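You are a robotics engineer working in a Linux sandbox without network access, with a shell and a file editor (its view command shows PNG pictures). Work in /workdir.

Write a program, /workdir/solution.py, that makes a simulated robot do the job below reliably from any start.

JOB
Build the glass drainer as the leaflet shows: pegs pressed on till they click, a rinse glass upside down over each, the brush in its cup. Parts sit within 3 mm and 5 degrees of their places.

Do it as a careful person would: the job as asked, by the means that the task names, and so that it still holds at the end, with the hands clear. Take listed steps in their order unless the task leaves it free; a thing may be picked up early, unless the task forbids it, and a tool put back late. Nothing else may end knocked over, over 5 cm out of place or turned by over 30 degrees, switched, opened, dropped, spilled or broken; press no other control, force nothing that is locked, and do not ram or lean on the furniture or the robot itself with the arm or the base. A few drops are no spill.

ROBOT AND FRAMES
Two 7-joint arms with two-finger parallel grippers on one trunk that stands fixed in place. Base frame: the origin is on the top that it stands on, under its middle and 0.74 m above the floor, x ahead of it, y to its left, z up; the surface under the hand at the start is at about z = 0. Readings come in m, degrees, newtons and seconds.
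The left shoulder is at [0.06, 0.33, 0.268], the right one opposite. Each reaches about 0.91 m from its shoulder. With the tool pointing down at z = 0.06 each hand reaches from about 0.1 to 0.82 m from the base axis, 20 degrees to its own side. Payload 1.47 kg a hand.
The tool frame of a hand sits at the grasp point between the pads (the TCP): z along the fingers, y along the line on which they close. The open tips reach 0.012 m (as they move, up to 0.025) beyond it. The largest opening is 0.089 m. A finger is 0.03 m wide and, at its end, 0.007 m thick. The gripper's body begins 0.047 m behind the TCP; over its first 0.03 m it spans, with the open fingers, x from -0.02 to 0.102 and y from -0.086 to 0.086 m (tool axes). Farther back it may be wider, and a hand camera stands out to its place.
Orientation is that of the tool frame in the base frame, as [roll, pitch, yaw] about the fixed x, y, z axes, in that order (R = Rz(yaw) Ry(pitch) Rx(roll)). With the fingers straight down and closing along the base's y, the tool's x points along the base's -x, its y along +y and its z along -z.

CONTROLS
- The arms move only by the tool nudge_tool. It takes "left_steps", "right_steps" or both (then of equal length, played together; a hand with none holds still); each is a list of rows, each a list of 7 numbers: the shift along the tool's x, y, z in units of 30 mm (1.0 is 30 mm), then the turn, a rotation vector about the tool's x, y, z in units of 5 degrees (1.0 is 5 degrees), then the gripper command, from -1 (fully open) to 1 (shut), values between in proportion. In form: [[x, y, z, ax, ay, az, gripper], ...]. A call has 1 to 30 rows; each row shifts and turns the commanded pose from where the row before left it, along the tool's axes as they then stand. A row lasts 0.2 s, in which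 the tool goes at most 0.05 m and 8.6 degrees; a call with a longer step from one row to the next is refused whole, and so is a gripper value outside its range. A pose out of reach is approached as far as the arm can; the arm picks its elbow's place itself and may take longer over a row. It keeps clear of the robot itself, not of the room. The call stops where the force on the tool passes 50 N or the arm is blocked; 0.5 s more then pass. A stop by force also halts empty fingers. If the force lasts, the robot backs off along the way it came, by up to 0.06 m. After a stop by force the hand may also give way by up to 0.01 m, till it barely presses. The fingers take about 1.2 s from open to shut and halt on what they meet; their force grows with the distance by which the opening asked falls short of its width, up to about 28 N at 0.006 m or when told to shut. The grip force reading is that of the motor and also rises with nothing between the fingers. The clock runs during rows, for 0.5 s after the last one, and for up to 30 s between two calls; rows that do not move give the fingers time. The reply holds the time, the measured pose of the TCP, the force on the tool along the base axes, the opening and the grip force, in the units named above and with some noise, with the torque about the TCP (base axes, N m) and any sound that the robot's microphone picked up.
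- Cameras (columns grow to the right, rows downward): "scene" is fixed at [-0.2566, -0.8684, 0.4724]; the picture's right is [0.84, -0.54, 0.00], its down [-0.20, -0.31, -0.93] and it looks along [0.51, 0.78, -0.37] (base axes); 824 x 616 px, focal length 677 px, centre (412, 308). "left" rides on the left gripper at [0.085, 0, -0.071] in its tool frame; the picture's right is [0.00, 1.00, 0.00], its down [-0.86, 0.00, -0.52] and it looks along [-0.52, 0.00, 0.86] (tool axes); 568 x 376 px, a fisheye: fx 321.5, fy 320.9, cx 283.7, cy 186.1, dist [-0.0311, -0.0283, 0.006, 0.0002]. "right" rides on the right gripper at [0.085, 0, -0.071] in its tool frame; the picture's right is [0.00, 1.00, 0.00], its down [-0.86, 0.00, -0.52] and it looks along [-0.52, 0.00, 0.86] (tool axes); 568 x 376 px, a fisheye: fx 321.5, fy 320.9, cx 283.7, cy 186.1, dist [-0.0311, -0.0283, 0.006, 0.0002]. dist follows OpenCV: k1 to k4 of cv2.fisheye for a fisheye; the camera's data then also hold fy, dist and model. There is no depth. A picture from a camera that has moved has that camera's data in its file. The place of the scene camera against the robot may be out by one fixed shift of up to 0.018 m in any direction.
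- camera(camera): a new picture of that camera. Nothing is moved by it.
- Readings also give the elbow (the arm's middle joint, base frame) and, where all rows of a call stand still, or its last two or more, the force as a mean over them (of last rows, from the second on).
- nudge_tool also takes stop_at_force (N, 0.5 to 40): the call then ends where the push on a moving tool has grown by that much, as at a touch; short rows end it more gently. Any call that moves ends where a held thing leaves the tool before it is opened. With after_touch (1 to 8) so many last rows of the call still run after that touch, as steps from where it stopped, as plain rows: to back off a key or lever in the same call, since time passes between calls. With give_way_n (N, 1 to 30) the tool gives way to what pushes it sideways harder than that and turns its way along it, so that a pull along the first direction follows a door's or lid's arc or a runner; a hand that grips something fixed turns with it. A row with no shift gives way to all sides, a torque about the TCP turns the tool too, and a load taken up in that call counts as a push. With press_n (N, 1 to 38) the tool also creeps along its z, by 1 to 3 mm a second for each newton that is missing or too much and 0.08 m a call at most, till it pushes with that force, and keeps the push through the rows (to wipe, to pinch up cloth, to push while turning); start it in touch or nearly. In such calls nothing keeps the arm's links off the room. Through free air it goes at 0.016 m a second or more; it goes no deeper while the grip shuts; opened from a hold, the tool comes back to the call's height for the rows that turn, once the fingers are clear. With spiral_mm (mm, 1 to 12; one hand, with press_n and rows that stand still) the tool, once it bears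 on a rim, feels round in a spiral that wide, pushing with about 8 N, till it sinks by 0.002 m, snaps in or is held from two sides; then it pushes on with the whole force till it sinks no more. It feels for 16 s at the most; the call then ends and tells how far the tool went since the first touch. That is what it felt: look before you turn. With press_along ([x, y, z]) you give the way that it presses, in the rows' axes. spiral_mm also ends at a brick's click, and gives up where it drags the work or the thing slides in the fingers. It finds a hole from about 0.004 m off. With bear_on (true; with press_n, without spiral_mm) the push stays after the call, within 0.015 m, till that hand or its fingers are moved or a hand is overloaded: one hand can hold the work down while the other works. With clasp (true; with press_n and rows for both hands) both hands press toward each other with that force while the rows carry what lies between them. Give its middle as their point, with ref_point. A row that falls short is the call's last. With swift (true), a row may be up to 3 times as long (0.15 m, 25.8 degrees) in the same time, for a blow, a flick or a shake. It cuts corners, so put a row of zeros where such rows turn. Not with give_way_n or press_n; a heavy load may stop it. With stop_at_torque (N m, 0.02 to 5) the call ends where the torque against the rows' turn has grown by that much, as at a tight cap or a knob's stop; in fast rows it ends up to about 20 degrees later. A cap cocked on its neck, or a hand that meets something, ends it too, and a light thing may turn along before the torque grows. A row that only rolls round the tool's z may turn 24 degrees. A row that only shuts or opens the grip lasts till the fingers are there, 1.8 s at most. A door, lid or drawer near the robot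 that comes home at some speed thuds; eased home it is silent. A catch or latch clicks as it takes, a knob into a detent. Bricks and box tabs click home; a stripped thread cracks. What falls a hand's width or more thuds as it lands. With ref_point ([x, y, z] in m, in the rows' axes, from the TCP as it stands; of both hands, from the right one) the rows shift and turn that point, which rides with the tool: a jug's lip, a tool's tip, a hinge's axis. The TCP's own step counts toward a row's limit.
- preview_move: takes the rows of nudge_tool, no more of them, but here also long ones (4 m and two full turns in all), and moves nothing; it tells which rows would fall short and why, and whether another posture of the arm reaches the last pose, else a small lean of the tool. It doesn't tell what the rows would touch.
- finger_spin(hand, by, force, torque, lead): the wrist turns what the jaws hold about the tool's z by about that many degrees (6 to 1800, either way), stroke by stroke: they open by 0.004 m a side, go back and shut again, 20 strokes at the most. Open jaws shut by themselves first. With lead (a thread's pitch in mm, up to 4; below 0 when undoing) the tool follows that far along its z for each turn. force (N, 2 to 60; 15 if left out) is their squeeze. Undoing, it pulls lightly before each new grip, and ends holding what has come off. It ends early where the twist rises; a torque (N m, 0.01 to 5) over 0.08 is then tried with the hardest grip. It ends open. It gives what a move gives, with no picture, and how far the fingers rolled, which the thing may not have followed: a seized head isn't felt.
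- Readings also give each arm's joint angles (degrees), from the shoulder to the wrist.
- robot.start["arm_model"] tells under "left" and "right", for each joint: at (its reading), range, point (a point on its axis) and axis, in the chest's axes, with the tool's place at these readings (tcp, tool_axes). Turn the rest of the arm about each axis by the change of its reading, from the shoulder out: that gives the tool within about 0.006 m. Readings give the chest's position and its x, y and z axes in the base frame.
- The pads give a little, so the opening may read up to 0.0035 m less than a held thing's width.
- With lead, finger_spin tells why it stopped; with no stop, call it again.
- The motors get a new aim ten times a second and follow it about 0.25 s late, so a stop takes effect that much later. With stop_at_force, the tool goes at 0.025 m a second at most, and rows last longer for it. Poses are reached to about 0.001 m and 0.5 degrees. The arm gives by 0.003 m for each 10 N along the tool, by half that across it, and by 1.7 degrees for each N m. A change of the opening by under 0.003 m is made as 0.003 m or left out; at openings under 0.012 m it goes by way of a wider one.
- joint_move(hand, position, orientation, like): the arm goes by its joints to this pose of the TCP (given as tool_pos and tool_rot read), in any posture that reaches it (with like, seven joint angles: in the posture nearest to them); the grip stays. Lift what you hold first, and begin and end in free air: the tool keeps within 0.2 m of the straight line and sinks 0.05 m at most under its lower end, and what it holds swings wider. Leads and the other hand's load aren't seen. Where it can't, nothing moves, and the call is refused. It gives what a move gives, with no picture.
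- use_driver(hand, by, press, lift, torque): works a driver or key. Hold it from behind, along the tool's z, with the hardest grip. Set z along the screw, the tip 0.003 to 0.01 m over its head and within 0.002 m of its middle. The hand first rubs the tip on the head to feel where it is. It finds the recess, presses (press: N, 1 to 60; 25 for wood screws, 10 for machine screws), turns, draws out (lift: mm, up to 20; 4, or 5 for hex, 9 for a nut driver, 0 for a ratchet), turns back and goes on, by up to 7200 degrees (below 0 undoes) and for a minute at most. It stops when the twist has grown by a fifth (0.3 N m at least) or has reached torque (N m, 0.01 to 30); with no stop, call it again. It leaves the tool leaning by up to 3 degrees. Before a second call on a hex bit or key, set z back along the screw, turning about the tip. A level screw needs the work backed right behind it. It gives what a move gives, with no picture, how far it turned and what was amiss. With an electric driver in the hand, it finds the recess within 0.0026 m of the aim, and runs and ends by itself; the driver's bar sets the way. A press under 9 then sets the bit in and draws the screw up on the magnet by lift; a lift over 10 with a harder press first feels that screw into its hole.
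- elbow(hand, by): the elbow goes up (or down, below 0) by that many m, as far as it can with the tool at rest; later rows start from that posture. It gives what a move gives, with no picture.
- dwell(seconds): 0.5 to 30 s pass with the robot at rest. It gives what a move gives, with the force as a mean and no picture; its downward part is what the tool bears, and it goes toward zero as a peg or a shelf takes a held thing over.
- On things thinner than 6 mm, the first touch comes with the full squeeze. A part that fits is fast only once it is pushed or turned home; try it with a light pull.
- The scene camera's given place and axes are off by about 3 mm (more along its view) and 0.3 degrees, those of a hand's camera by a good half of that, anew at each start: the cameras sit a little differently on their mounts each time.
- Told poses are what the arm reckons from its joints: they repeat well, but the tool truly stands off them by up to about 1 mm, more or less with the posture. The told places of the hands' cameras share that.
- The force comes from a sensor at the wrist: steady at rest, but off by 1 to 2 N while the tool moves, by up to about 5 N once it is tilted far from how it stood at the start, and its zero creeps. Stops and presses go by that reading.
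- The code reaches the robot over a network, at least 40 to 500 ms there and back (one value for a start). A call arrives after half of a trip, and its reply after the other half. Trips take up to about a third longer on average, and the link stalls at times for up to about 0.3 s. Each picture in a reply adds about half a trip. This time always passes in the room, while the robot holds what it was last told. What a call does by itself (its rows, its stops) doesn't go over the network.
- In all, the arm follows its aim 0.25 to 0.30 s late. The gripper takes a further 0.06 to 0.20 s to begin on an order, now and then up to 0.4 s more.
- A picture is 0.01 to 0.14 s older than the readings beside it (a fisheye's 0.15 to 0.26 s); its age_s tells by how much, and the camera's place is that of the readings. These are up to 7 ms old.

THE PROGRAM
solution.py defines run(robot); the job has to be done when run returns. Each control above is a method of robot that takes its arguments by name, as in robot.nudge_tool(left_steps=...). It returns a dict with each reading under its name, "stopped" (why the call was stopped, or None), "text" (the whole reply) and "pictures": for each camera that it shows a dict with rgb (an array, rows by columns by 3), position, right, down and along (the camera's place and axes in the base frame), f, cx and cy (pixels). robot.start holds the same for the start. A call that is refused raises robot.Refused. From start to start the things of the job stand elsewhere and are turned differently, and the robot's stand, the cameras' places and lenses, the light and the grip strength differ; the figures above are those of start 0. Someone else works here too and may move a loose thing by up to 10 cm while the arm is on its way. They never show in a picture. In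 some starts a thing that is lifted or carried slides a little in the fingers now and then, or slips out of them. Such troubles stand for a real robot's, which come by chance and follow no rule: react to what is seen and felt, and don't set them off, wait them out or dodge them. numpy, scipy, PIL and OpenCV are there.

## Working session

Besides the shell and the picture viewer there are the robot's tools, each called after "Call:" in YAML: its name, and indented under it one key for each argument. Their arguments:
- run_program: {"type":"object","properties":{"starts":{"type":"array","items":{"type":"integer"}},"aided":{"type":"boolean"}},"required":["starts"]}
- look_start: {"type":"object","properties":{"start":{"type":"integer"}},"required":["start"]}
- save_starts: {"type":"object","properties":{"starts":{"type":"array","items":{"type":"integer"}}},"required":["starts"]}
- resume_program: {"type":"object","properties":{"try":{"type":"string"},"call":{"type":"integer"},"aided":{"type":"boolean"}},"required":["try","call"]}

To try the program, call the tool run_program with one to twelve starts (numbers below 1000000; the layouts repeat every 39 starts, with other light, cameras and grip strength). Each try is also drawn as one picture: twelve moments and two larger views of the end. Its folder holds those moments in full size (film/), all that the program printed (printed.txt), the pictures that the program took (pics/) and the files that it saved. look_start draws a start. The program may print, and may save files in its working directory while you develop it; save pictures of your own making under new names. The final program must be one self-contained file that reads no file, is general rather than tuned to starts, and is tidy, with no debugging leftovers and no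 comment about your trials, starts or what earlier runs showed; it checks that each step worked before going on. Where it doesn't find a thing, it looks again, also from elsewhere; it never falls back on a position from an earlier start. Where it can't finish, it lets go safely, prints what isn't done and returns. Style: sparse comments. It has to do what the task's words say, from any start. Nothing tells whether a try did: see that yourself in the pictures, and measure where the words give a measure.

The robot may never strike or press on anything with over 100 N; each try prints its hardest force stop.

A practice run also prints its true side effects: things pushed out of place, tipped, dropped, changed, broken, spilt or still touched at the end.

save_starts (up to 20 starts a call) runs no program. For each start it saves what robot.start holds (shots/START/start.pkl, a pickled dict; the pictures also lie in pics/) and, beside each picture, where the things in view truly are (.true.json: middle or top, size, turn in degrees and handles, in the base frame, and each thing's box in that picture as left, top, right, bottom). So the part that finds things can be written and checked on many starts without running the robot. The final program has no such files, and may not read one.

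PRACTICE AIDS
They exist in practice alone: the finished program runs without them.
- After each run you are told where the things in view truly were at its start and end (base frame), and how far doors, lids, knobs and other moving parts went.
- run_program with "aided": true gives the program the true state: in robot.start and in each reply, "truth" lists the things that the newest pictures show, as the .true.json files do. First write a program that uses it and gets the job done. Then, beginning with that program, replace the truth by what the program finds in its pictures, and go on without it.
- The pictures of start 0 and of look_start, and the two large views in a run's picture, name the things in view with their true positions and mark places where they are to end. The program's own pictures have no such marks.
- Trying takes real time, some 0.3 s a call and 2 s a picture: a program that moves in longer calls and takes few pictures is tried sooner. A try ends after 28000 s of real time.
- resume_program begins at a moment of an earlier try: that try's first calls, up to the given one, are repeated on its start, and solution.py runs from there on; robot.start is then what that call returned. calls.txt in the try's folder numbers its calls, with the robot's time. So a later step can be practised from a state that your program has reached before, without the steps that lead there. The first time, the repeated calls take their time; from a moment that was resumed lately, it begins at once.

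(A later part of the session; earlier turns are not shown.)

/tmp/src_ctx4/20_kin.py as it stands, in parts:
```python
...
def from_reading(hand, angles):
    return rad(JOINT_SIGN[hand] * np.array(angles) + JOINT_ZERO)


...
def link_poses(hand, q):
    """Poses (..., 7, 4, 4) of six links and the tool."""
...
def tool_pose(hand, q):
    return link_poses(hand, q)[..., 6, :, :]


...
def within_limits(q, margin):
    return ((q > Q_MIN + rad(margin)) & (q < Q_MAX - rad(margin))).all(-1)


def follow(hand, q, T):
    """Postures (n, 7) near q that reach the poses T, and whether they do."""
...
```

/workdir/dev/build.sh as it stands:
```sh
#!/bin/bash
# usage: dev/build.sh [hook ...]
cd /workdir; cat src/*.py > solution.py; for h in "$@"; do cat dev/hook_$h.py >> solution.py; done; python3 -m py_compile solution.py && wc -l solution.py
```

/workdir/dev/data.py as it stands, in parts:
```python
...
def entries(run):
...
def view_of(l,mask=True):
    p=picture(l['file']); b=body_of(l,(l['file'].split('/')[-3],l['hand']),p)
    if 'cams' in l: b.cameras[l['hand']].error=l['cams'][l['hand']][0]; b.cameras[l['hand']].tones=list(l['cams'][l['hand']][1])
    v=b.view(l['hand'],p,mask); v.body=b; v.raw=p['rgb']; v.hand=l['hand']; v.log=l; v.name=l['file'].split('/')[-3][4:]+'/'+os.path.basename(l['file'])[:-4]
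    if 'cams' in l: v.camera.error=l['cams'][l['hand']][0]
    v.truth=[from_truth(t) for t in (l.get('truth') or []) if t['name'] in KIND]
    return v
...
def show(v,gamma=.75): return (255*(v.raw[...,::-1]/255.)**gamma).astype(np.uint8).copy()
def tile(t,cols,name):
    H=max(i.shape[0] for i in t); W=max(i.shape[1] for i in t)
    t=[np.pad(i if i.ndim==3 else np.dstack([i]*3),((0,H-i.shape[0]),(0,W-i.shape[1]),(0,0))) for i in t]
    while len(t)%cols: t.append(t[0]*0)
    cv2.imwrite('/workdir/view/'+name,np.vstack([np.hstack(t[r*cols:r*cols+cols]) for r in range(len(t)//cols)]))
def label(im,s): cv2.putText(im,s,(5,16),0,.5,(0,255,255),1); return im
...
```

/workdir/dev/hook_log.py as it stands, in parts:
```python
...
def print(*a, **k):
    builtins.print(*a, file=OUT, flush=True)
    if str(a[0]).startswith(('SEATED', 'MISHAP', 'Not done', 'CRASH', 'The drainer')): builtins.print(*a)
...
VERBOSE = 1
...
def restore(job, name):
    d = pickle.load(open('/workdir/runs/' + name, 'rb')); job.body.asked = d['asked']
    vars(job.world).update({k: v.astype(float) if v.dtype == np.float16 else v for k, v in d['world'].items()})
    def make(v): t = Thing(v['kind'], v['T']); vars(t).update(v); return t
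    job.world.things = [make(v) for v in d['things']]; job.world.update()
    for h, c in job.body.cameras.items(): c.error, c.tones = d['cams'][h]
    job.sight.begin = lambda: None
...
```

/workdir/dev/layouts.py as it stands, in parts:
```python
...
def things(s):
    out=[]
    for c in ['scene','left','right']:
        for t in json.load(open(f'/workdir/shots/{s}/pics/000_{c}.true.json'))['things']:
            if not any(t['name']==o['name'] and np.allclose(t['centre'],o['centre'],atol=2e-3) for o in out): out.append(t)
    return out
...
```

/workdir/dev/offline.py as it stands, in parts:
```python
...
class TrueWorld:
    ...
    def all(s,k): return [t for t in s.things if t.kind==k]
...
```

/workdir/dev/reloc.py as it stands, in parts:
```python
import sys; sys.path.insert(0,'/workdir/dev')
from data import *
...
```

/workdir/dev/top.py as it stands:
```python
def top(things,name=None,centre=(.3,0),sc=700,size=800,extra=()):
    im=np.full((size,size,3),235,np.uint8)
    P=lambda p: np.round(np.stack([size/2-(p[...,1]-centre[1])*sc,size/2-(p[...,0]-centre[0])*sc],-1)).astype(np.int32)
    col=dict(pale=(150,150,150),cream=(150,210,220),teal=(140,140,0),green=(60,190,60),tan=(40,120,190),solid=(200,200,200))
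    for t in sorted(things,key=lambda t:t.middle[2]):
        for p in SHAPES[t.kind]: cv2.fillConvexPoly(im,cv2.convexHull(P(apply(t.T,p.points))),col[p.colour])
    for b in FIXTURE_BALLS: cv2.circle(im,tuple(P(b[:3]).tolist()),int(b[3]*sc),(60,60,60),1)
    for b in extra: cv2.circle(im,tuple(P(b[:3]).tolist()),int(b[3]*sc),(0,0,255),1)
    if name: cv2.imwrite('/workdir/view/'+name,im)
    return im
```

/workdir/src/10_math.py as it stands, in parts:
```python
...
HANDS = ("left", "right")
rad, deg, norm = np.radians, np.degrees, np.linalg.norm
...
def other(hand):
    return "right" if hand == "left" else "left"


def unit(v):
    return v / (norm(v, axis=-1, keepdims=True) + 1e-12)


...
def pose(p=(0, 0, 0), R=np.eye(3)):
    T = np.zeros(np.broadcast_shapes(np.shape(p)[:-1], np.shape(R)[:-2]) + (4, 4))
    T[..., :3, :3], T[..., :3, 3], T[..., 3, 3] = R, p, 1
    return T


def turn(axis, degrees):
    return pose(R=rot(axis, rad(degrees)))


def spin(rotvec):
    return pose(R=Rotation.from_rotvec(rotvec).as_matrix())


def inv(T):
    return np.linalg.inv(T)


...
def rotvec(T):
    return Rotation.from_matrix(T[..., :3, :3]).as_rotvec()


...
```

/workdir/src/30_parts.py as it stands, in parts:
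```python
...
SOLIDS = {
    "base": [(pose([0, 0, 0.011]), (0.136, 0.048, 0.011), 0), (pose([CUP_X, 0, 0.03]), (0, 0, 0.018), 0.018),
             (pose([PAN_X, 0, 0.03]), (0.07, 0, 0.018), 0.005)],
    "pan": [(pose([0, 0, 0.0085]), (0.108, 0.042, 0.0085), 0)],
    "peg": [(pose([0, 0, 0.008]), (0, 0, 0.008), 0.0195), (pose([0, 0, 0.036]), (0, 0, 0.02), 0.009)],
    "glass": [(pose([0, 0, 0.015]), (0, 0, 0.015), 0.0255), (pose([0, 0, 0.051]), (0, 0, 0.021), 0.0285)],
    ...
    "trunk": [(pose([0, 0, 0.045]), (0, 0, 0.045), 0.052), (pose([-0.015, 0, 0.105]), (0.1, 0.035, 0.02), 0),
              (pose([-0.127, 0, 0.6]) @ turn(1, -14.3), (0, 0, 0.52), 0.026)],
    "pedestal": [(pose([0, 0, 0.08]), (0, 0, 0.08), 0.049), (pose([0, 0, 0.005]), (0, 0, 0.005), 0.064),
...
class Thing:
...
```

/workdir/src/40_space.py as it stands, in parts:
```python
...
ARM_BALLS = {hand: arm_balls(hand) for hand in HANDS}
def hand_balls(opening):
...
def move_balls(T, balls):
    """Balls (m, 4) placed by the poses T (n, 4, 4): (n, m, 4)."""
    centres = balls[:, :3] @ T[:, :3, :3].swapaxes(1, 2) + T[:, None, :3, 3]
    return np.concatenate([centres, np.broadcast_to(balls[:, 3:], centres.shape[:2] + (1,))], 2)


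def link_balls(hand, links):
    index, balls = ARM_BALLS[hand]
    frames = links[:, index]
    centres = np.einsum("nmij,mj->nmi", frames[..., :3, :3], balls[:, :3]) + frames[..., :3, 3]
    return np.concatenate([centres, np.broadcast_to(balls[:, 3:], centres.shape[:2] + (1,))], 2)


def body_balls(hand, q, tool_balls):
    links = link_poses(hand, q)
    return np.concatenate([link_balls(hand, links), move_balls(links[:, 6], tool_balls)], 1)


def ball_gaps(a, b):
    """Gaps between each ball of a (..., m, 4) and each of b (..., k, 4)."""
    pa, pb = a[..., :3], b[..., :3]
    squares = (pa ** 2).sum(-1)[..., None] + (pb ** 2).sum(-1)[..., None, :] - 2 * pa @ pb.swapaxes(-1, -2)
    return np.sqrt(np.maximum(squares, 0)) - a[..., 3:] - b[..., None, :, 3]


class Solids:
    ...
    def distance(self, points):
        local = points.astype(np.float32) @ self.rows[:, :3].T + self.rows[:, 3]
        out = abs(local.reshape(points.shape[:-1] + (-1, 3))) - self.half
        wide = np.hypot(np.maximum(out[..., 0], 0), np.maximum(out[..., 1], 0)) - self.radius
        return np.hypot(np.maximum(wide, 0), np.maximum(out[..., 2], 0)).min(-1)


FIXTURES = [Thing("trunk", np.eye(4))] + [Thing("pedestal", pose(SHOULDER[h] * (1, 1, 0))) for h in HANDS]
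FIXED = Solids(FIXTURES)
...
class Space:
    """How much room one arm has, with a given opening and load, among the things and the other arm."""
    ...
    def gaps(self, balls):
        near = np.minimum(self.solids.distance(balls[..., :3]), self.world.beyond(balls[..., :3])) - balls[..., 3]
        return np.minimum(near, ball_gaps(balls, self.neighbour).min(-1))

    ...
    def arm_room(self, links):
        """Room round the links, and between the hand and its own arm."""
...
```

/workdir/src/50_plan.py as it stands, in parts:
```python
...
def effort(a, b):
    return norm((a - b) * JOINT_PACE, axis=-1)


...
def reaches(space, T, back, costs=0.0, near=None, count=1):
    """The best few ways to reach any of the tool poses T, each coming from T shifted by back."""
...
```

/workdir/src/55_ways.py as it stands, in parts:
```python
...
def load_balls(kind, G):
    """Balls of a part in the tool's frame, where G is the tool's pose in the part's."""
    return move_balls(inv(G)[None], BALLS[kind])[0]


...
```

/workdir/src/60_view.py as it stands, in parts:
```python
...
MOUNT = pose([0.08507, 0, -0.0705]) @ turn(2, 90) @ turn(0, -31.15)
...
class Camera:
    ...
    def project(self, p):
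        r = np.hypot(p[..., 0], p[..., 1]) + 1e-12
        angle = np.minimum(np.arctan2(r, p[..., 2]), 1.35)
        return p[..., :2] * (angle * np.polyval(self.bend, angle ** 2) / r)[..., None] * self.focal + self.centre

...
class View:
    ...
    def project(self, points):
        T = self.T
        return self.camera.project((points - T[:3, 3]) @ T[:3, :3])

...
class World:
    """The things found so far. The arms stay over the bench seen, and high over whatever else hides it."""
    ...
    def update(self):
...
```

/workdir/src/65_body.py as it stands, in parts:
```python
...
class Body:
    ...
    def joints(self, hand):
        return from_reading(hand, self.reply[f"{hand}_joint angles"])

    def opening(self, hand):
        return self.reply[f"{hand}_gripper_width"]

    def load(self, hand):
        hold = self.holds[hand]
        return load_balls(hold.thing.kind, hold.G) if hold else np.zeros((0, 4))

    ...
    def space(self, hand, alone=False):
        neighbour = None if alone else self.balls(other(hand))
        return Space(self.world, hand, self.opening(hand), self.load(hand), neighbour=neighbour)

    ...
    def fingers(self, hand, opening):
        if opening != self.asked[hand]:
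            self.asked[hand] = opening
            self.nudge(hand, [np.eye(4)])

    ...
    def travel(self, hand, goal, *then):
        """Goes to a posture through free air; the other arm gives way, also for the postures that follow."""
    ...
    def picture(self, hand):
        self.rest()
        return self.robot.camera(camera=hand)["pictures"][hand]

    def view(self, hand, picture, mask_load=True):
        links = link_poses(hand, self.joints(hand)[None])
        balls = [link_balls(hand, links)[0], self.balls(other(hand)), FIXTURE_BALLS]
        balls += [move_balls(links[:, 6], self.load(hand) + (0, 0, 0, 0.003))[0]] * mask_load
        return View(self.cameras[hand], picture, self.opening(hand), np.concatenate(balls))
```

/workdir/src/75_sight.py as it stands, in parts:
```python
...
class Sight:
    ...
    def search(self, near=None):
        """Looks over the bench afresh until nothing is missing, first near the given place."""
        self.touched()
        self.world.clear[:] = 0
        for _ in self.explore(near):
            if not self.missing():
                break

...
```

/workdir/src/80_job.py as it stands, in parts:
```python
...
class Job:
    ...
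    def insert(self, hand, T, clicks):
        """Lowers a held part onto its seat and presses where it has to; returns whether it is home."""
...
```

View /workdir/runs/019_start6/film.png

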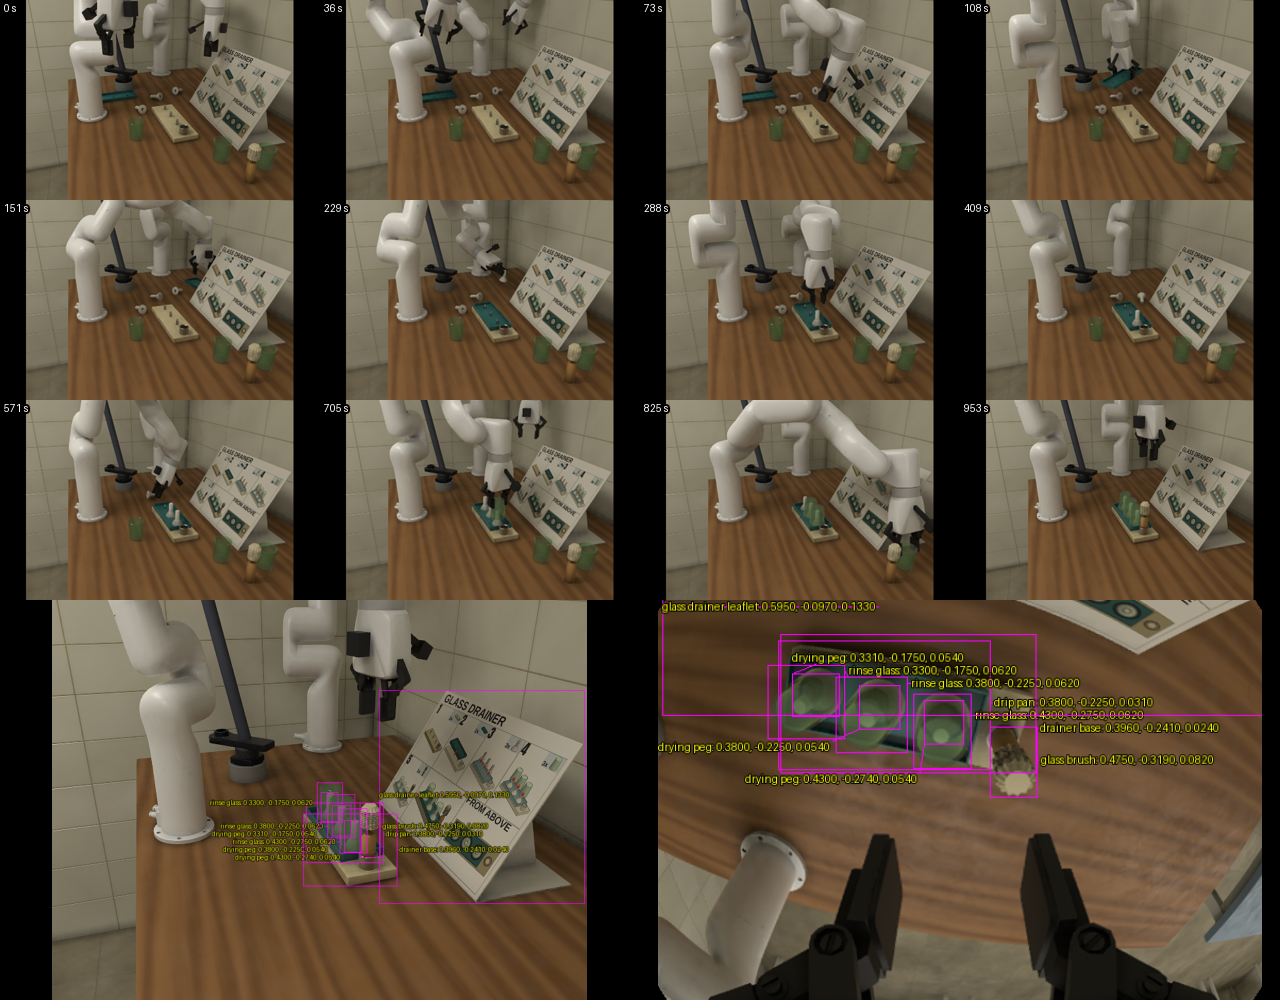

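```bash
cd /workdir && cat > dev/hook_x.py <<'E'
def MAIN(job):
    b = job.body; w = job.world
    w.beyond = lambda p: np.ones(p.shape[:-1])
    def look(h, eye, target):
        eye, target = np.array(eye, float), np.array(target, float)
        z = unit(target - eye); x = unit(np.cross(-Z, z)); C = pose(eye, np.array([x, np.cross(z, x), z]).T)
        T = C @ turn(2, np.arange(0, 360, 30)) @ inv(MOUNT)
        r = reaches(b.space(h, alone=True), T, 0 * Z, np.minimum(np.arange(12), 12 - np.arange(12)) * .3, b.joints(h))
        if not r: return builtins.print('no reach', eye)
        try: b.travel(h, r[0].q)
        except Mishap: return
        b.view(h, b.picture(h))
    look('left', (.3, .3, .7), (-.15, 0, .75))
    look('left', (-.12, .48, .75), (-.12, 0, .75))
    look('left', (.35, .0, .75), (-.15, 0, .75))
    look('left', (.25, .05, .3), (0, 0, .1))
    look('left', (.05, .19, .35), (0, 0, .1))
E
dev/build.sh log x
```

```text
2086 solution.py
```

Call:
run_program:
  starts: [6]
  aided: true

```text
start 6: the program ran to its end; ended at 24 s after 19 calls; force stops 0; side effects: none; picture: runs/020_start6/film.png
truly, at the start (base frame, m): drip pan middle [0.03, -0.136, 0.009], turned -132.0 degrees; rinse glass middle [0.754, -0.363, 0.036], turned 27.0 degrees; rinse glass middle [0.628, -0.386, 0.036], turned 7.0 degrees; rinse glass middle [0.324, -0.399, 0.036], turned -81.0 degrees; glass brush middle [0.725, -0.444, 0.06], turned 26.0 degrees; drying peg middle [0.288, 0.076, 0.014], turned 73.0 degrees; drying peg middle [0.219, -0.051, 0.014], turned 178.0 degrees; drying peg middle [0.218, -0.202, 0.014], turned 152.0 degrees; glass drainer leaflet middle [0.595, -0.097, 0.133], turned -47.0 degrees; drainer base middle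 [0.396, -0.241, 0.024], turned -45.0 degrees
truly, at the end (base frame, m): drip pan middle [0.03, -0.136, 0.009], turned -132.0 degrees; rinse glass middle [0.754, -0.363, 0.036], turned 27.0 degrees; rinse glass middle [0.628, -0.386, 0.036], turned 7.0 degrees; rinse glass middle [0.324, -0.399, 0.036], turned -81.0 degrees; glass brush middle [0.725, -0.444, 0.06], turned 26.0 degrees; drying peg middle [0.288, 0.076, 0.014], turned 73.0 degrees; drying peg middle [0.219, -0.051, 0.014], turned 178.0 degrees; drying peg middle [0.218, -0.202, 0.014], turned 152.0 degrees; drainer base middle [0.396, -0.241, 0.024], turned -45.0 degrees
MISHAP the left arm did not get where it was sent
MISHAP the left arm did not get where it was sent
SEATED 0 calls 19 pictures 3 wall 37 cpu 1
```

```bash
cd /workdir && cut -c1-330 runs/020_start6/dev.txt; cat > /tmp/t.py <<'E'
import sys; sys.path.insert(0,'/workdir/dev')
from data import *
L=entries('020_start6'); ims=[]
for l in L:
    v=view_of(l); im=cv2.resize(show(v,.6),None,fx=1.4,fy=1.4,interpolation=cv2.INTER_CUBIC)
    for z in np.arange(.1,1.21,.1):
        u=v.project(np.array([.026-.255*z,0,z]))*1.4; cv2.circle(im,tuple(u.astype(int).tolist()),3,(0,0,255),-1); cv2.putText(im,'%.1f'%z,tuple((u+(6,0)).astype(int).tolist()),0,.4,(0,255,255),1)
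    ims.append(label(im,str(v.eye.round(2))))
tile(ims,2,'t.jpg')
E
python3 /tmp/t.py
```

```text
#6 POSTURE OFF 0.112 [[5.0, -49.0, 41.0, 48.0, -112.0, 139.0, 46.0], [-18.0, -33.0, 30.0, 44.0, -112.0, 144.0, 66.0]]
#6 t7 joint l swing_to<<genexpr>  p[0.1966, 0.2661, 0.6844] F[-0.1, -0.1, -0.1] w0.0888 the left wrist leant on something, up to 72 N hardest press of base, trunk or arm so far: 46 N stops so far: 1 stopped (left hand): the arm was blocked
MISHAP the left arm did not get where it was sent
#18 POSTURE OFF 0.066 [[-67.0, -65.0, 24.0, 15.0, -26.0, 82.0, 154.0], [-64.0, -52.0, 22.0, 21.0, -29.0, 83.0, 155.0]]
#18 t23 joint l swing_to<<genexpr>  p[0.0927, 0.1067, 0.2655] F[-0.5, 0.1, 0.2] w0.0888 the left upper arm leant on something, up to 99 N hardest press of base, trunk or arm so far: 98 N stops so far: 2 stopped (left hand): the arm was blocked (upper arm on something outside)
MISHAP the left arm did not get where it was sent
SEATED 0 calls 19 pictures 3 wall 37 cpu 1
```

View /workdir/view/t.jpg

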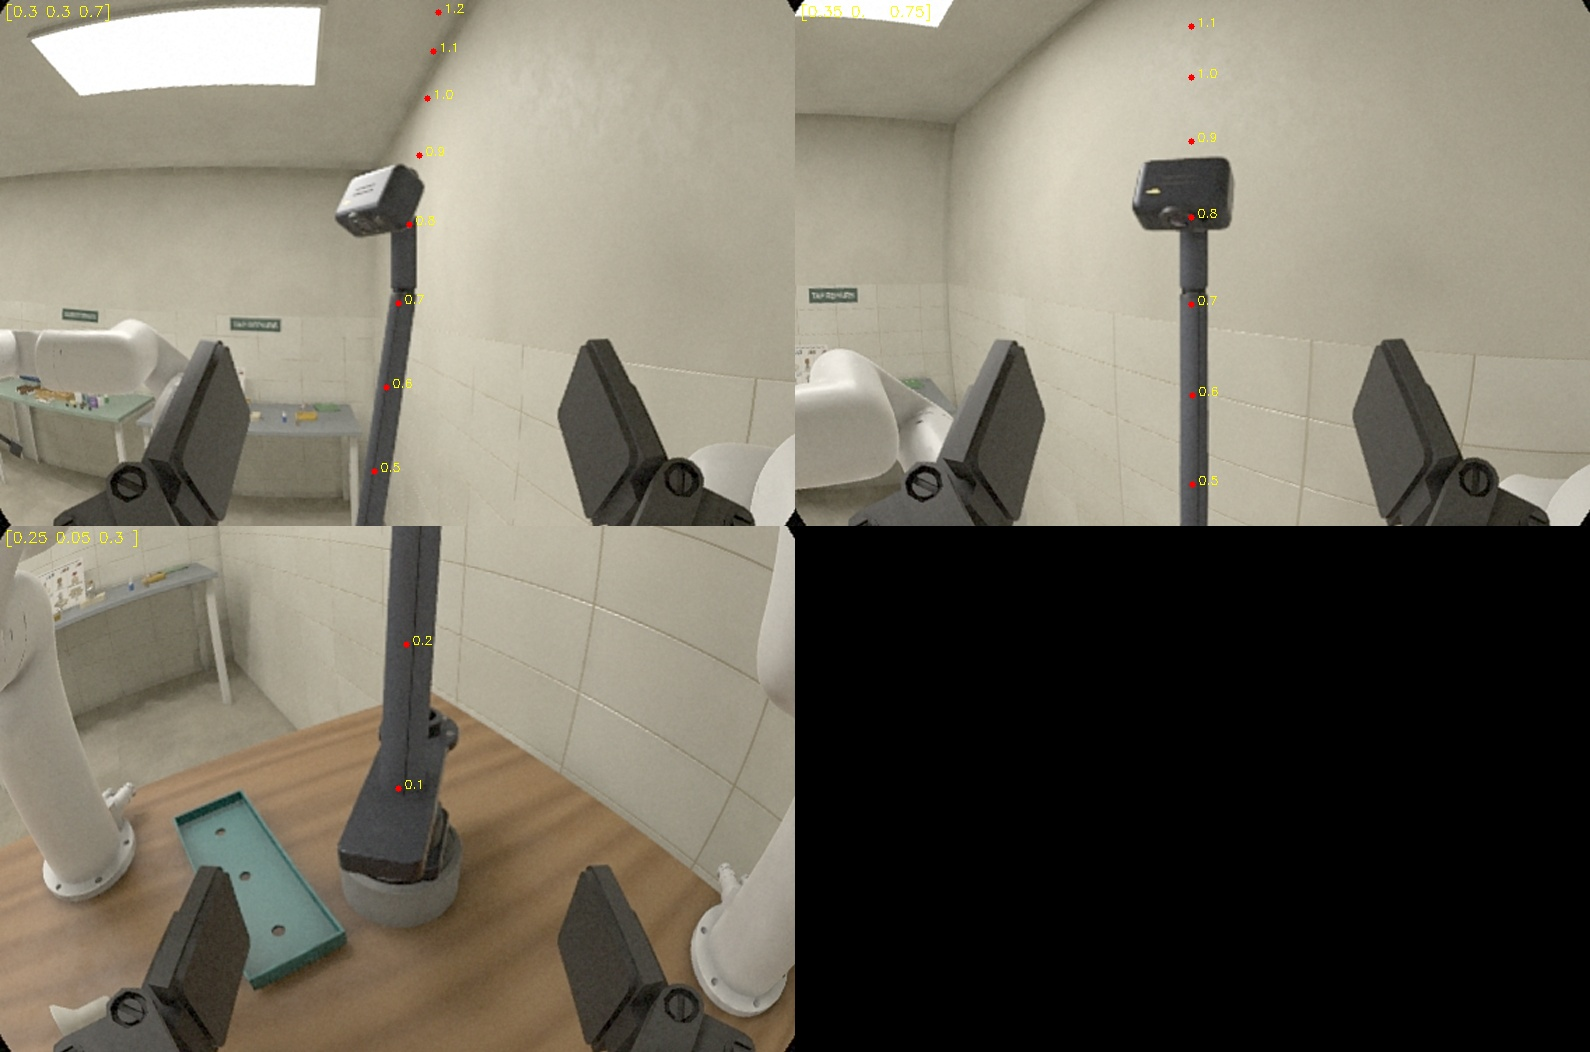

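```bash
cd /workdir && cat > /tmp/t.py <<'E'
import sys,re; sys.path.insert(0,'/workdir/dev')
from data import *
L=entries('020_start6'); V=[view_of(l) for l in L]
def ray(v,u): u=np.array(u)/1.4; return v.T[:3,:3]@v.camera.rays[int(u[1]),int(u[0])]
def tri(a,b):
    A=np.zeros((3,3));B=np.zeros(3)
    for v,u in ((V[0],a),(V[1],(b[0]-795,b[1]))):
        d=ray(v,u);M=np.eye(3)-np.outer(d,d);A+=M;B+=M@v.eye
    return np.linalg.solve(A,B).round(3)
print('front left',tri((336,212),(1134,195)),'front right',tri((378,208),(1228,195)),'top right',tri((404,166),(1228,159)),'top left',tri((356,175),(1145,161)),'low right',tri((385,234),(1226,228)),'joint',tri((403,291),(1193,291)))
SOLIDS['trunk'].append((pose([-.125,-.005,.825]),(.06,.055,.05),0)); F=Solids(FIXTURES)
def rep(tag,h,q,op=.06):
    R=body_balls(h,q[None],hand_balls(op))[0]; n=len(ARM_BALLS[h][0])
    d=F.distance(R[:,:3])-R[:,3]; d[:7]=1; i=d.argmin()
    w=World.__new__(World); w.things=[]; w.beyond=lambda p:np.ones(p.shape[:-1]); s=Space(w,h,op)
    links=link_poses(h,q[None]); index=ARM_BALLS[h][0]; arm=link_balls(h,links); tool=move_balls(links[:,6],s.fingers[s.fingers[:,3]>.006])
    own=[ball_gaps(arm[:,index<=3],tool).min(),ball_gaps(arm[:,index==4],tool).min(),ball_gaps(arm[:,index<=1],arm[:,index>=4]).min(),ball_gaps(arm[:,index==0],arm[:,index==3]).min()]
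    print(tag,h,deg(q).round(),'fix %.3f'%d[i],i-n if i>=n else 'link%d'%ARM_BALLS[h][0][i],R[i,:3].round(2),'own',np.round(own,3))
for f in sorted(glob.glob('/workdir/runs/01[59]_*/dev.txt')):
    for l in open(f):
        m=re.search(r'POSTURE OFF ([\d.]+) (.*)',l)
        if m and float(m[1])>.03 and '019' in f:
            q=rad(eval(m[2])); h='left' if 'start5' in f and q[0][0]<0 else 'right'; rep(f.split('/')[-2][4:]+' off '+m[1],h,q[0])
        m=re.search(r"REFUSED.*'hand': '(\w+)'.*'like': (\[.*?\])} (.*)",l)
        if m:
            rep(f.split('/')[-2][4:]+' '+l.split()[0],m[1],from_reading(m[1],eval(m[2])))
            J=eval(m[3]); b=[body_balls(h,from_reading(h,m[2] and (eval(m[2]) if h==m[1] else j))[None],hand_balls(.07))[0] for h,j in zip(HANDS,J)]; print('        other arm %.3f'%ball_gaps(*b).min())
E
python3 /tmp/t.py | cut -c1-200 | awk '/other arm/{print $0; next}{printf "%s%s", (p?"\n":""), $0; p=1; next}' | grep -v '^$' | awk '!s[$1 $3 $4 $5 $6]++'
```

```text
front left [-0.104 -0.06   0.814] front right [-0.065  0.033  0.805] top right [-0.106  0.037  0.855] top left [-0.129 -0.05   0.86 ] low right [-0.08   0.031  0.777] joint [-0.158  0.001  0.716]
start0 #426 right [  4.  37.  -5.  58.  54. 141. -79.] fix 0.148 link1 [ 0.13 -0.33  0.36] own [0.078 0.048 0.188 0.206]        other arm 0.081
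start1 #387 left [   2.   41.    3.   68.  -51.  145. -110.] fix 0.143 link1 [0.13 0.33 0.35] own [0.07  0.044 0.203 0.206]        other arm 0.054
start10 off 0.304 right [131. -52.  11.  79.   0.  90. -58.] fix 0.131 link1 [ 0.12 -0.4   0.34] own [0.167 0.069 0.217 0.207]
start10 off 0.039 right [ 96. -20.  10.  94. -51. 128. 118.] fix 0.004 link5 [-0.02 -0.07  0.77] own [0.106 0.066 0.232 0.207]
start10 #304 right [ 71.  -8.  24.  82. -82. 127. 108.] fix 0.067 link5 [0.   0.03 0.62] own [0.106 0.063 0.221 0.207]        other arm 0.279
start10 off 0.044 right [ 98. -14.   8.  88. -70. 131. 116.] fix 0.012 link4 [-0.01 -0.05  0.77] own [0.1   0.064 0.227 0.207]
start10 #437 left [ 35.  31. -15.  61. -67. 124.  71.] fix 0.153 link1 [0.11 0.36 0.36] own [0.112 0.065 0.192 0.207]        other arm 0.389
start10 #473 left [ 24.  23.   1.  46. -79. 126.  72.] fix 0.161 link1 [0.1  0.35 0.37] own [0.109 0.064 0.168 0.206]        other arm 0.483
start10 #476 right [  87.  -30.    3.   70.   24.   35. -135.] fix 0.053 11 [-0.04  0.04  0.65] own [0.208 0.049 0.205 0.206]        other arm 0.259
start10 #476 right [ 106.  -37.   -2.   75.   13.   35. -143.] fix -0.016 22 [-0.07  0.03  0.8 ] own [0.211 0.05  0.212 0.206]        other arm 0.407
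start10 off 0.035 right [ 116.  -41.   -4.   78.    8.   34. -147.] fix -0.021 2 [-0.06 -0.06  0.84] own [0.212 0.051 0.216 0.206]
start16 #481 left [ 21.  11.   4.  22. -72. 127. 118.] fix 0.117 link4 [0.23 0.43 0.21] own [0.103 0.048 0.092 0.154]        other arm 0.239
start21 #35 right [-36. -62.  23.  33.  -5. 152. 118.] fix 0.093 link2 [-0.12 -0.16  0.44] own [0.008 0.034 0.1   0.184]        other arm 0.360
start21 #36 right [-36. -60.  21.  38.  -8. 151. 121.] fix 0.096 link2 [-0.11 -0.17  0.45] own [0.021 0.036 0.122 0.198]        other arm 0.363
start21 off 0.033 right [142. -54. -11.  61. -17. 124. 113.] fix 0.115 link5 [ 0.   -0.17  0.68] own [0.113 0.066 0.192 0.206]
start21 #307 right [100. -14.  -5. 132.  12.  88.  94.] fix 0.018 9 [-0.03 -0.07  0.88] own [0.162 0.058 0.249 0.206]        other arm 0.284
start21 #311 right [ 79.  10. -33. 124. -15.  26. 113.] fix 0.167 link1 [-0.01 -0.3   0.38] own [0.203 0.067 0.248 0.206]        other arm 0.189
start29 off 0.075 right [113. -48.  13.  78.   1.  84.   0.] fix 0.050 11 [-0.16 -0.13  0.75] own [0.183 0.063 0.216 0.207]
start3 #421 right [ -8. -16.  44.  79. -77. -30. -15.] fix 0.165 link1 [ 0.03 -0.29  0.37] own [0.177 0.068 0.216 0.209]        other arm 0.181
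start3 #428 left [ -12.   46.   11.   75.  -61.  144. -144.] fix 0.138 link1 [0.14 0.31 0.34] own [0.05  0.042 0.212 0.206]        other arm 0.095
start5 #406 left [  -6.  -34.   47.   23. -105.  120.   84.] fix 0.150 link1 [-0.    0.34  0.36] own [0.119 0.06  0.085 0.148]        other arm 0.384
start5 off 0.035 right [78. -2.  3. 64.  0. 66. 51.] fix 0.128 14 [0.14 0.09 0.23] own [0.193 0.049 0.197 0.206]
start5 off 0.538 left [-107.  -85.   -9.   53.  -38.  135. -106.] fix 0.083 link1 [0.09 0.43 0.28] own [0.09  0.057 0.18  0.207]
start6 #89 right [100. -17.  -2. 109.  18.  79.  46.] fix -0.025 0 [-0.06  0.04  0.79] own [0.184 0.049 0.243 0.206]        other arm 0.194
start6 #418 right [-20.  34.  -7.  37.  57. 139.  43.] fix 0.119 11 [ 0.24 -0.26  0.15] own [0.088 0.043 0.152 0.201]        other arm 0.092
start6 #418 right [-23.  22.  -6.  47.  52. 138.  34.] fix 0.161 link1 [ 0.1  -0.35  0.37] own [0.086 0.046 0.169 0.206]        other arm 0.076
start9 #365 left [  8.  47.  -3.  66. -67. 137.  71.] fix 0.137 link1 [0.14 0.34 0.34] own [0.086 0.054 0.2   0.206]        other arm 0.105
```

```bash
cd /workdir && python3 - <<'E'
def sub(f, a, b):
    s=open(f).read(); assert s.count(a)==1,(f,a,s.count(a)); open(f,'w').write(s.replace(a,b))
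sub('src/30_parts.py','''(pose([-0.127, 0, 0.6]) @ turn(1, -14.3), (0, 0, 0.52), 0.026)],''','''(pose([-0.086, 0, 0.44]) @ turn(1, -14.3), (0, 0, 0.36), 0.026), (pose([-0.125, -0.005, 0.825]), (0.07, 0.06, 0.055), 0)],''')
E
cat > dev/hook_x.py <<'E'
def MAIN(job):
    global VERBOSE; VERBOSE = 0
    restore(job, '015_start0/state_50.pkl')
    b = job.body; w = job.world; rng = np.random.default_rng(5); data = []
    for it in range(26):
        h = HANDS[it % 2]; sp = b.space(h)
        q = rng.uniform(rad([-130, -60, -45, 25, -90, 20, -150]), rad([130, 50, 45, 120, 90, 135, 150]), (600, 7))
        q = q[(sp.room(q) > .065) & (tool_pose(h, q)[:, 2, 3] > .15)]
        B = body_balls(h, q, sp.fingers)[:, 8:]
        near = (FIXED.distance(B[..., :3]) - B[..., 3]).min(1)
        q = q[near < .13] if it % 5 else q
        q = q[np.argsort(effort(q, b.joints(h)) + rng.uniform(0, 1.5, len(q)))]
        try: b.travel(h, q[0])
        except Mishap: continue
        T0, q0 = b.pose(h), b.joints(h); cands = []
        for k in range(60):
            v = unit(rng.normal(size=3)) * rng.uniform(0, .012); a = unit(rng.normal(size=3)) * rng.uniform(0, .06)
            Ts = np.array([pose(T0[:3, 3] + v * i, (spin(a * i) @ T0)[:3, :3]) for i in range(31)])
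            qs = [q0]
            for T in Ts[1:]:
                x, ok = follow(h, qs[-1][None], T[None])
                if not ok[0] or not within_limits(x[0], 4): break
                qs.append(x[0])
            free = Space.__new__(Space); vars(free).update(vars(sp)); free.solids = FIXED; free.world = type('W', (), dict(beyond=staticmethod(lambda p: np.ones(p.shape[:-1]))))
            links = link_poses(h, np.array(qs))
            room = np.minimum(free.arm_room(links), free.gaps(move_balls(links[:, 6], sp.fingers)).min(1))
            if len(qs) > 3 and (room.min() < .03 or np.max(qs, 0)[5] > rad(140)): cands.append((Ts[:len(qs)], np.array(qs)))
            if len(cands) >= 14: break
        for Ts, qs in cands:
            S = inv(Ts[:-1]) @ Ts[1:]
            r = b.robot.r.preview_move(**{h + '_steps': [[*map(float, s[:3, 3] / .03), *map(float, deg(rotvec(s)) / 5), -1.0] for s in S]})
            data.append((h, qs, b.joints(other(h)), b.opening(h), r['text']))
    pickle.dump(data, open('probe.pkl', 'wb')); builtins.print(len(data))
E
dev/build.sh log x
```

```text
2102 solution.py
```

Call:
resume_program:
  try: "015_start0"
  call: 50
  aided: true

```text
start 0: the program ran to its end; ended at 237 s after 356 calls; force stops 0; side effects: none; picture: runs/021_start0/film.png
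truly, at the start (base frame, m): drip pan middle [0.108, 0.174, 0.009], turned 4.0 degrees; rinse glass middle [0.414, -0.245, 0.036], turned 41.0 degrees; rinse glass middle [0.346, -0.406, 0.036], turned 0.0 degrees; rinse glass middle [0.2, -0.418, 0.036], turned 141.0 degrees; glass brush middle [0.306, -0.473, 0.06], turned -98.0 degrees; drying peg middle [0.144, -0.118, 0.014], turned 128.0 degrees; drying peg middle [0.383, -0.137, 0.014], turned 91.0 degrees; drying peg middle [0.145, 0.052, 0.014], turned 164.0 degrees; glass drainer leaflet middle [0.593, -0.293, 0.133], turned -89.0 degrees; drainer base middle [0.26, -0.2, 0.024], turned -90.0 degrees
truly, at the end (base frame, m): drip pan middle [0.108, 0.174, 0.009], turned 4.0 degrees; rinse glass middle [0.414, -0.245, 0.036], turned 41.0 degrees; rinse glass middle [0.346, -0.406, 0.036], turned 0.0 degrees; rinse glass middle [0.2, -0.418, 0.036], turned 141.0 degrees; glass brush middle [0.306, -0.473, 0.06], turned -98.0 degrees; drying peg middle [0.144, -0.118, 0.014], turned 128.0 degrees; drying peg middle [0.383, -0.137, 0.014], turned 91.0 degrees; drying peg middle [0.145, 0.052, 0.014], turned 164.0 degrees; drainer base middle [0.26, -0.2, 0.024], turned -90.0 degrees
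303
SEATED 0 calls 51 pictures 0 wall 347 cpu 29
```

```bash
cd /workdir && cut -c1-250 runs/021_start0/dev.txt; cat > /tmp/t.py <<'E'
import sys,re,collections; sys.path.insert(0,'/workdir/dev')
from data import *
D=pickle.load(open('runs/021_start0/probe.pkl','rb'))
parts={'foot':[SOLIDS['trunk'][0],SOLIDS['trunk'][1]],'mast':[SOLIDS['trunk'][2]],'head':[SOLIDS['trunk'][3]]}
SOLIDS.update(parts); S={k:Solids([Thing(k,np.eye(4))]) for k in parts}; S['ped']=Solids(FIXTURES[1:])
def gaps(h,q,qo,op):
    R=body_balls(h,q[None],hand_balls(op))[0]; index=np.r_[ARM_BALLS[h][0],[6]*len(hand_balls(op))]; o={}
    for k,s in S.items():
        d=s.distance(R[:,:3])-R[:,3]; d[index<2]=1; i=d.argmin(); o[k+':%d'%index[i]]=d[i]
    O=body_balls(other(h),qo[None],hand_balls(.089))[0]; g=ball_gaps(R,O); o['other:%d'%index[g.min(1).argmin()]]=g.min()
    g=ball_gaps(R,R)
    for a,b in ((6,0),(6,1),(6,2),(6,3),(6,4),(5,0),(5,1),(5,2),(4,0),(4,1),(3,0)): o['own%d-%d'%(a,b)]=g[index==a][:,index==b].min()+(.025 if (a,b)==(6,4) else 0)
    return o
res=collections.defaultdict(list); ok=collections.defaultdict(list)
for h,qs,qo,op,text in D:
    m=re.search(r'\(row (\d+): ([^;]*);',text)
    n=int(m[1]) if m else len(qs)
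    if m:
        o=gaps(h,qs[n],qo,op); k=min(o,key=o.get); res[m[2],k].append((round(float(o[k])*1000),int(deg(qs[n][5]))))
    elif 'short' in text: print(text)
    for q in qs[max(0,n-1):n]:
        for k,v in gaps(h,q,qo,op).items(): ok[k].append(round(float(v)*1000))
for k in sorted(res): print(k,sorted(res[k]) if 'own' in k[1] else sorted(r[0] for r in res[k]))
print({k:sorted(v)[:3] for k,v in sorted(ok.items())})
E
python3 /tmp/t.py
```

```text
SEATED 0 calls 51 pictures 0 wall 347 cpu 29
('the arm would meet the other arm', 'mast:4') [-23]
('the arm would meet the other arm', 'other:4') [-44, -9, 0]
('the arm would meet the other arm', 'other:5') [-18, -10, -8, -4, -3, -2, 0, 3, 4, 16, 16, 23]
('the arm would meet the other arm', 'other:6') [-7, -6, -5, -2, 0, 0, 2, 2, 2, 4, 4, 5, 6, 7, 9, 11, 24]
("the arm would meet the robot's body", 'head:4') [-39]
("the arm would meet the robot's body", 'mast:3') [-46, -35, -33, -3]
("the arm would meet the robot's body", 'mast:5') [-19, -5]
("the arm would meet the robot's body", 'mast:6') [-18, -17, -16, -4, -4, -4, -4, -4, -4]
("the arm would meet the robot's body", 'other:4') [-32]
("the arm would meet the robot's body", 'other:5') [-22]
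("the arm would meet the robot's body", 'own4-0') [(-4, 139), (-1, 95)]
("the arm would meet the robot's body", 'own4-1') [(-10, 93), (-5, 111), (7, 92)]
("the arm would meet the robot's body", 'own6-0') [(-2, 94), (6, 96), (10, 107), (11, 92), (11, 102)]
("the arm would meet the robot's body", 'own6-1') [(-42, 122), (-33, 155), (-28, 117), (-18, 117), (-17, 123), (-16, 159)]
("the arm would meet the robot's body", 'own6-3') [(-8, 167), (-4, 173)]
("the arm would meet the robot's body", 'ped:6') [20, 31]
{'foot:2': [10, 17, 18], 'foot:3': [11, 19, 90], 'foot:4': [262, 281, 285], 'foot:5': [-26, -24, -15], 'foot:6': [-9, -8, -3], 'head:2': [251, 266, 276], 'head:3': [150, 160, 169], 'head:4': [-40, -25, -15], 'head:5': [-38, -3, 18], 'head:6': [-2, 26, 28], 'mast:2': [-13, -11, -8], 'mast:3': [-47, -47, -46], 'mast:4': [-32, -13, -11], 'mast:5': [-7, -4, 0], 'mast:6': [-13, -13, -10], 'other:0': [209, 233, 235], 'other:1': [96, 100, 113], 'other:2': [-79, -58, -54], 'other:3': [-81, -34, -27], 'other:4': [-35, -30, -7], 'other:5': [-12, -9, -4], 'other:6': [-1, 3, 3], 'own3-0': [79, 79, 84], 'own4-0': [-7, -2, 0], 'own4-1': [-12, -11, -3], 'own5-0': [35, 40, 40], 'own5-1': [4, 13, 13], 'own5-2': [169, 170, 177], 'own6-0': [-10, 0, 9], 'own6-1': [-42, -34, -22], 'own6-2': [39, 44, 45], 'own6-3': [-33, -18, -15], 'own6-4': [8, 15, 15], 'ped:2': [108, 117, 119], 'ped:4': [64, 81, 81], 'ped:5': [47, 64, 65], 'ped:6': [22, 23, 29]}
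```

```bash
cd /workdir && sed -n 1,16p runs/019_start6/dev.txt | cut -c1-300; sed -n 58,72p runs/019_start6/calls.txt | tr '\n' ';'; cat >> dev/data.py <<'E'
def world_of(run,n):
    d=pickle.load(open(f'/workdir/runs/{run}/state_{n}.pkl','rb')); w=World(np.zeros((1,4)))
    vars(w).update({k:v.astype(float) if v.dtype==np.float16 else v for k,v in d['world'].items()})
    def make(v): t=Thing(v['kind'],v['T']); vars(t).update(v); return t
    w.things=[make(v) for v in d['things']]; w.update(); return w
E
cat > /tmp/t.py <<'E'
import sys,re,collections; sys.path.insert(0,'/workdir/dev')
from data import *
exec(open('/workdir/dev/top.py').read())
L=entries('019_start6'); n=min(int(os.path.basename(f)[6:-4]) for f in glob.glob('runs/019_start6/state_*')); w=world_of('019_start6',n)
l=[l for l in L if l['n']<66][-1]; q=from_reading('left',l['reply']['left_joint angles']); T=tool_pose('left',q); T[:3,3]=.03,-.136,.091
q=follow('left',q[None],T[None])[0][0]; print(deg(q).round())
pan=w.all('pan')[0]; G=inv(pan.T)@pose(-.075*Z)@T; w.things.remove(pan)
sp=Space(w,'left',.084,load_balls('pan',G)); ims=[]
for goal in (rad([-44,21,-23,67,0,47,17]),):
    Q=np.linspace(q,goal,11); print((sp.room(Q)*1000).round()); print(tool_pose('left',Q)[:,:3,3].round(3))
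qs=rad([-46,19,-39,58,9,46,26])
ims.append(top(w.things+[Thing('pan',tool_pose('left',x)@inv(G)) for x in (q,goal)],centre=(.1,-.15),sc=1200,size=700))
ims.append(top(w.things+[Thing('pan',tool_pose('left',qs)@inv(G))],centre=(.1,-.15),sc=1200,size=700))
ims.append(cv2.imread('runs/019_start6/film/03_108s.png')[:500,200:700])
tile(ims,3,'t.jpg')
E
python3 /tmp/t.py
```

```text
surveyed 13 le[0.596,-0.097] gl[0.628,-0.386] ba[0.396,-0.241] gl[0.754,-0.363] gl[0.324,-0.399] br[0.725,-0.445] pe[0.218,-0.203] pe[0.219,-0.051] pe[0.288,0.075] pa[0.031,-0.135] missing [] ['err[-0.3, -0.3, -15.0] 0.0deg']
== #47 t73 advance ('pan', 0)
  way left pan [ 0.031 -0.135  0.009] tilt 0  cost 2.0
  #58 confirm pan ev 0.78 moved 0.8 0.1deg err[0.4, -0.2, -0.5] -0.1deg
  #61 confirm pan ev 0.74 moved 0.2 0.0deg err[0.3, -0.3, -0.5] -0.1deg
  #63 t100 clasp pan 0.084 [ 0.03  -0.136  0.016]
#66 POSTURE OFF 0.026 [[-44.0, 21.0, -23.0, 67.0, -0.0, 47.0, 17.0], [-46.0, 19.0, -39.0, 58.0, 9.0, 46.0, 26.0]]
#66 t104 joint l swing_to<<genexpr>  p[0.095, -0.1525, 0.0934] F[-1.9, 1.5, -1.5] w0.0904 stops so far: 1, the hardest at 50 N stopped (left hand): the force on the tool passed its limit at 50 N (the readings are from after the stop)
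MISHAP the left arm did not get where it was sent
  #73 hold pan moved [0.0, 0.0, 0.0] 0.0deg err[-4.2, 2.8, -3.0] 8.2deg was err[-4.2, 2.8, -3.0] 8.2deg
  lowered -2.7
== #81 t125 advance ('pan', 0)
  way right pan [0.365 0.216 0.008] tilt 0  cost 0.1
#89 REFUSED it found no way there; nothing moved {'hand': 'right', 'position': [-0.069, 0.077, 0.721], 'orientation': [-132.968, -17.837, 48.424], 'like': [100.238, -17.063, -1.71, 71.29, 17.927, 79.413, 46.438]} [[21.0, -19.7, -0.7, 84.7, -0.3, 110.2, -9.2], [77.3, -13.4, 13.6, 63.0, -2.8, 61.4, 30
#90 REFUSED it found no way there; nothing moved {'hand': 'right', 'position': [-0.069, 0.077, 0.721], 'orientation': [-132.968, -17.837, 48.424], 'like': [100.238, -17.063, -1.71, 71.29, 17.927, 79.413, 46.438]} [[21.0, -19.7, -0.7, 84.7, -0.3, 110.2, -9.2], [85.0, -15.2, 8.4, 66.9, 9.0, 70.5, 38.0
#91 REFUSED it found no way there; nothing moved {'hand': 'right', 'position': [-0.069, 0.077, 0.721], 'orientation': [-132.968, -17.837, 48.424], 'like': [100.238, -17.063, -1.71, 71.29, 17.927, 79.413, 46.438]} [[21.0, -19.7, -0.7, 84.7, -0.3, 110.2, -9.2], [86.4, -16.2, 7.3, 68.9, 15.9, 75.4, 41.
58 91.5 s camera;59 94.4 s nudge_tool;60 95.4 s dwell;61 95.5 s camera;62 98.4 s nudge_tool;63 100.1 s nudge_tool;64 101.6 s nudge_tool;65 102.7 s joint_move;66 104.0 s joint_move;67 105.0 s dwell;68 107.5 s joint_move;69 109.5 s joint_move;70 110.8 s joint_move;71 112.8 s joint_move;72 113.8 s dwell;[-48.  16. -46.  53.  17.  43.  26.]
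[-8. -4.  4. 10.  7. 17. 29. 39. 38. 42. 44.]
[[ 0.03  -0.136  0.091]
 [ 0.051 -0.143  0.093]
 [ 0.072 -0.149  0.094]
 [ 0.094 -0.155  0.096]
 [ 0.117 -0.159  0.097]
 [ 0.139 -0.162  0.099]
 [ 0.163 -0.164  0.101]
 [ 0.186 -0.165  0.102]
 [ 0.21  -0.166  0.104]
 [ 0.234 -0.165  0.106]
 [ 0.258 -0.162  0.108]]
```

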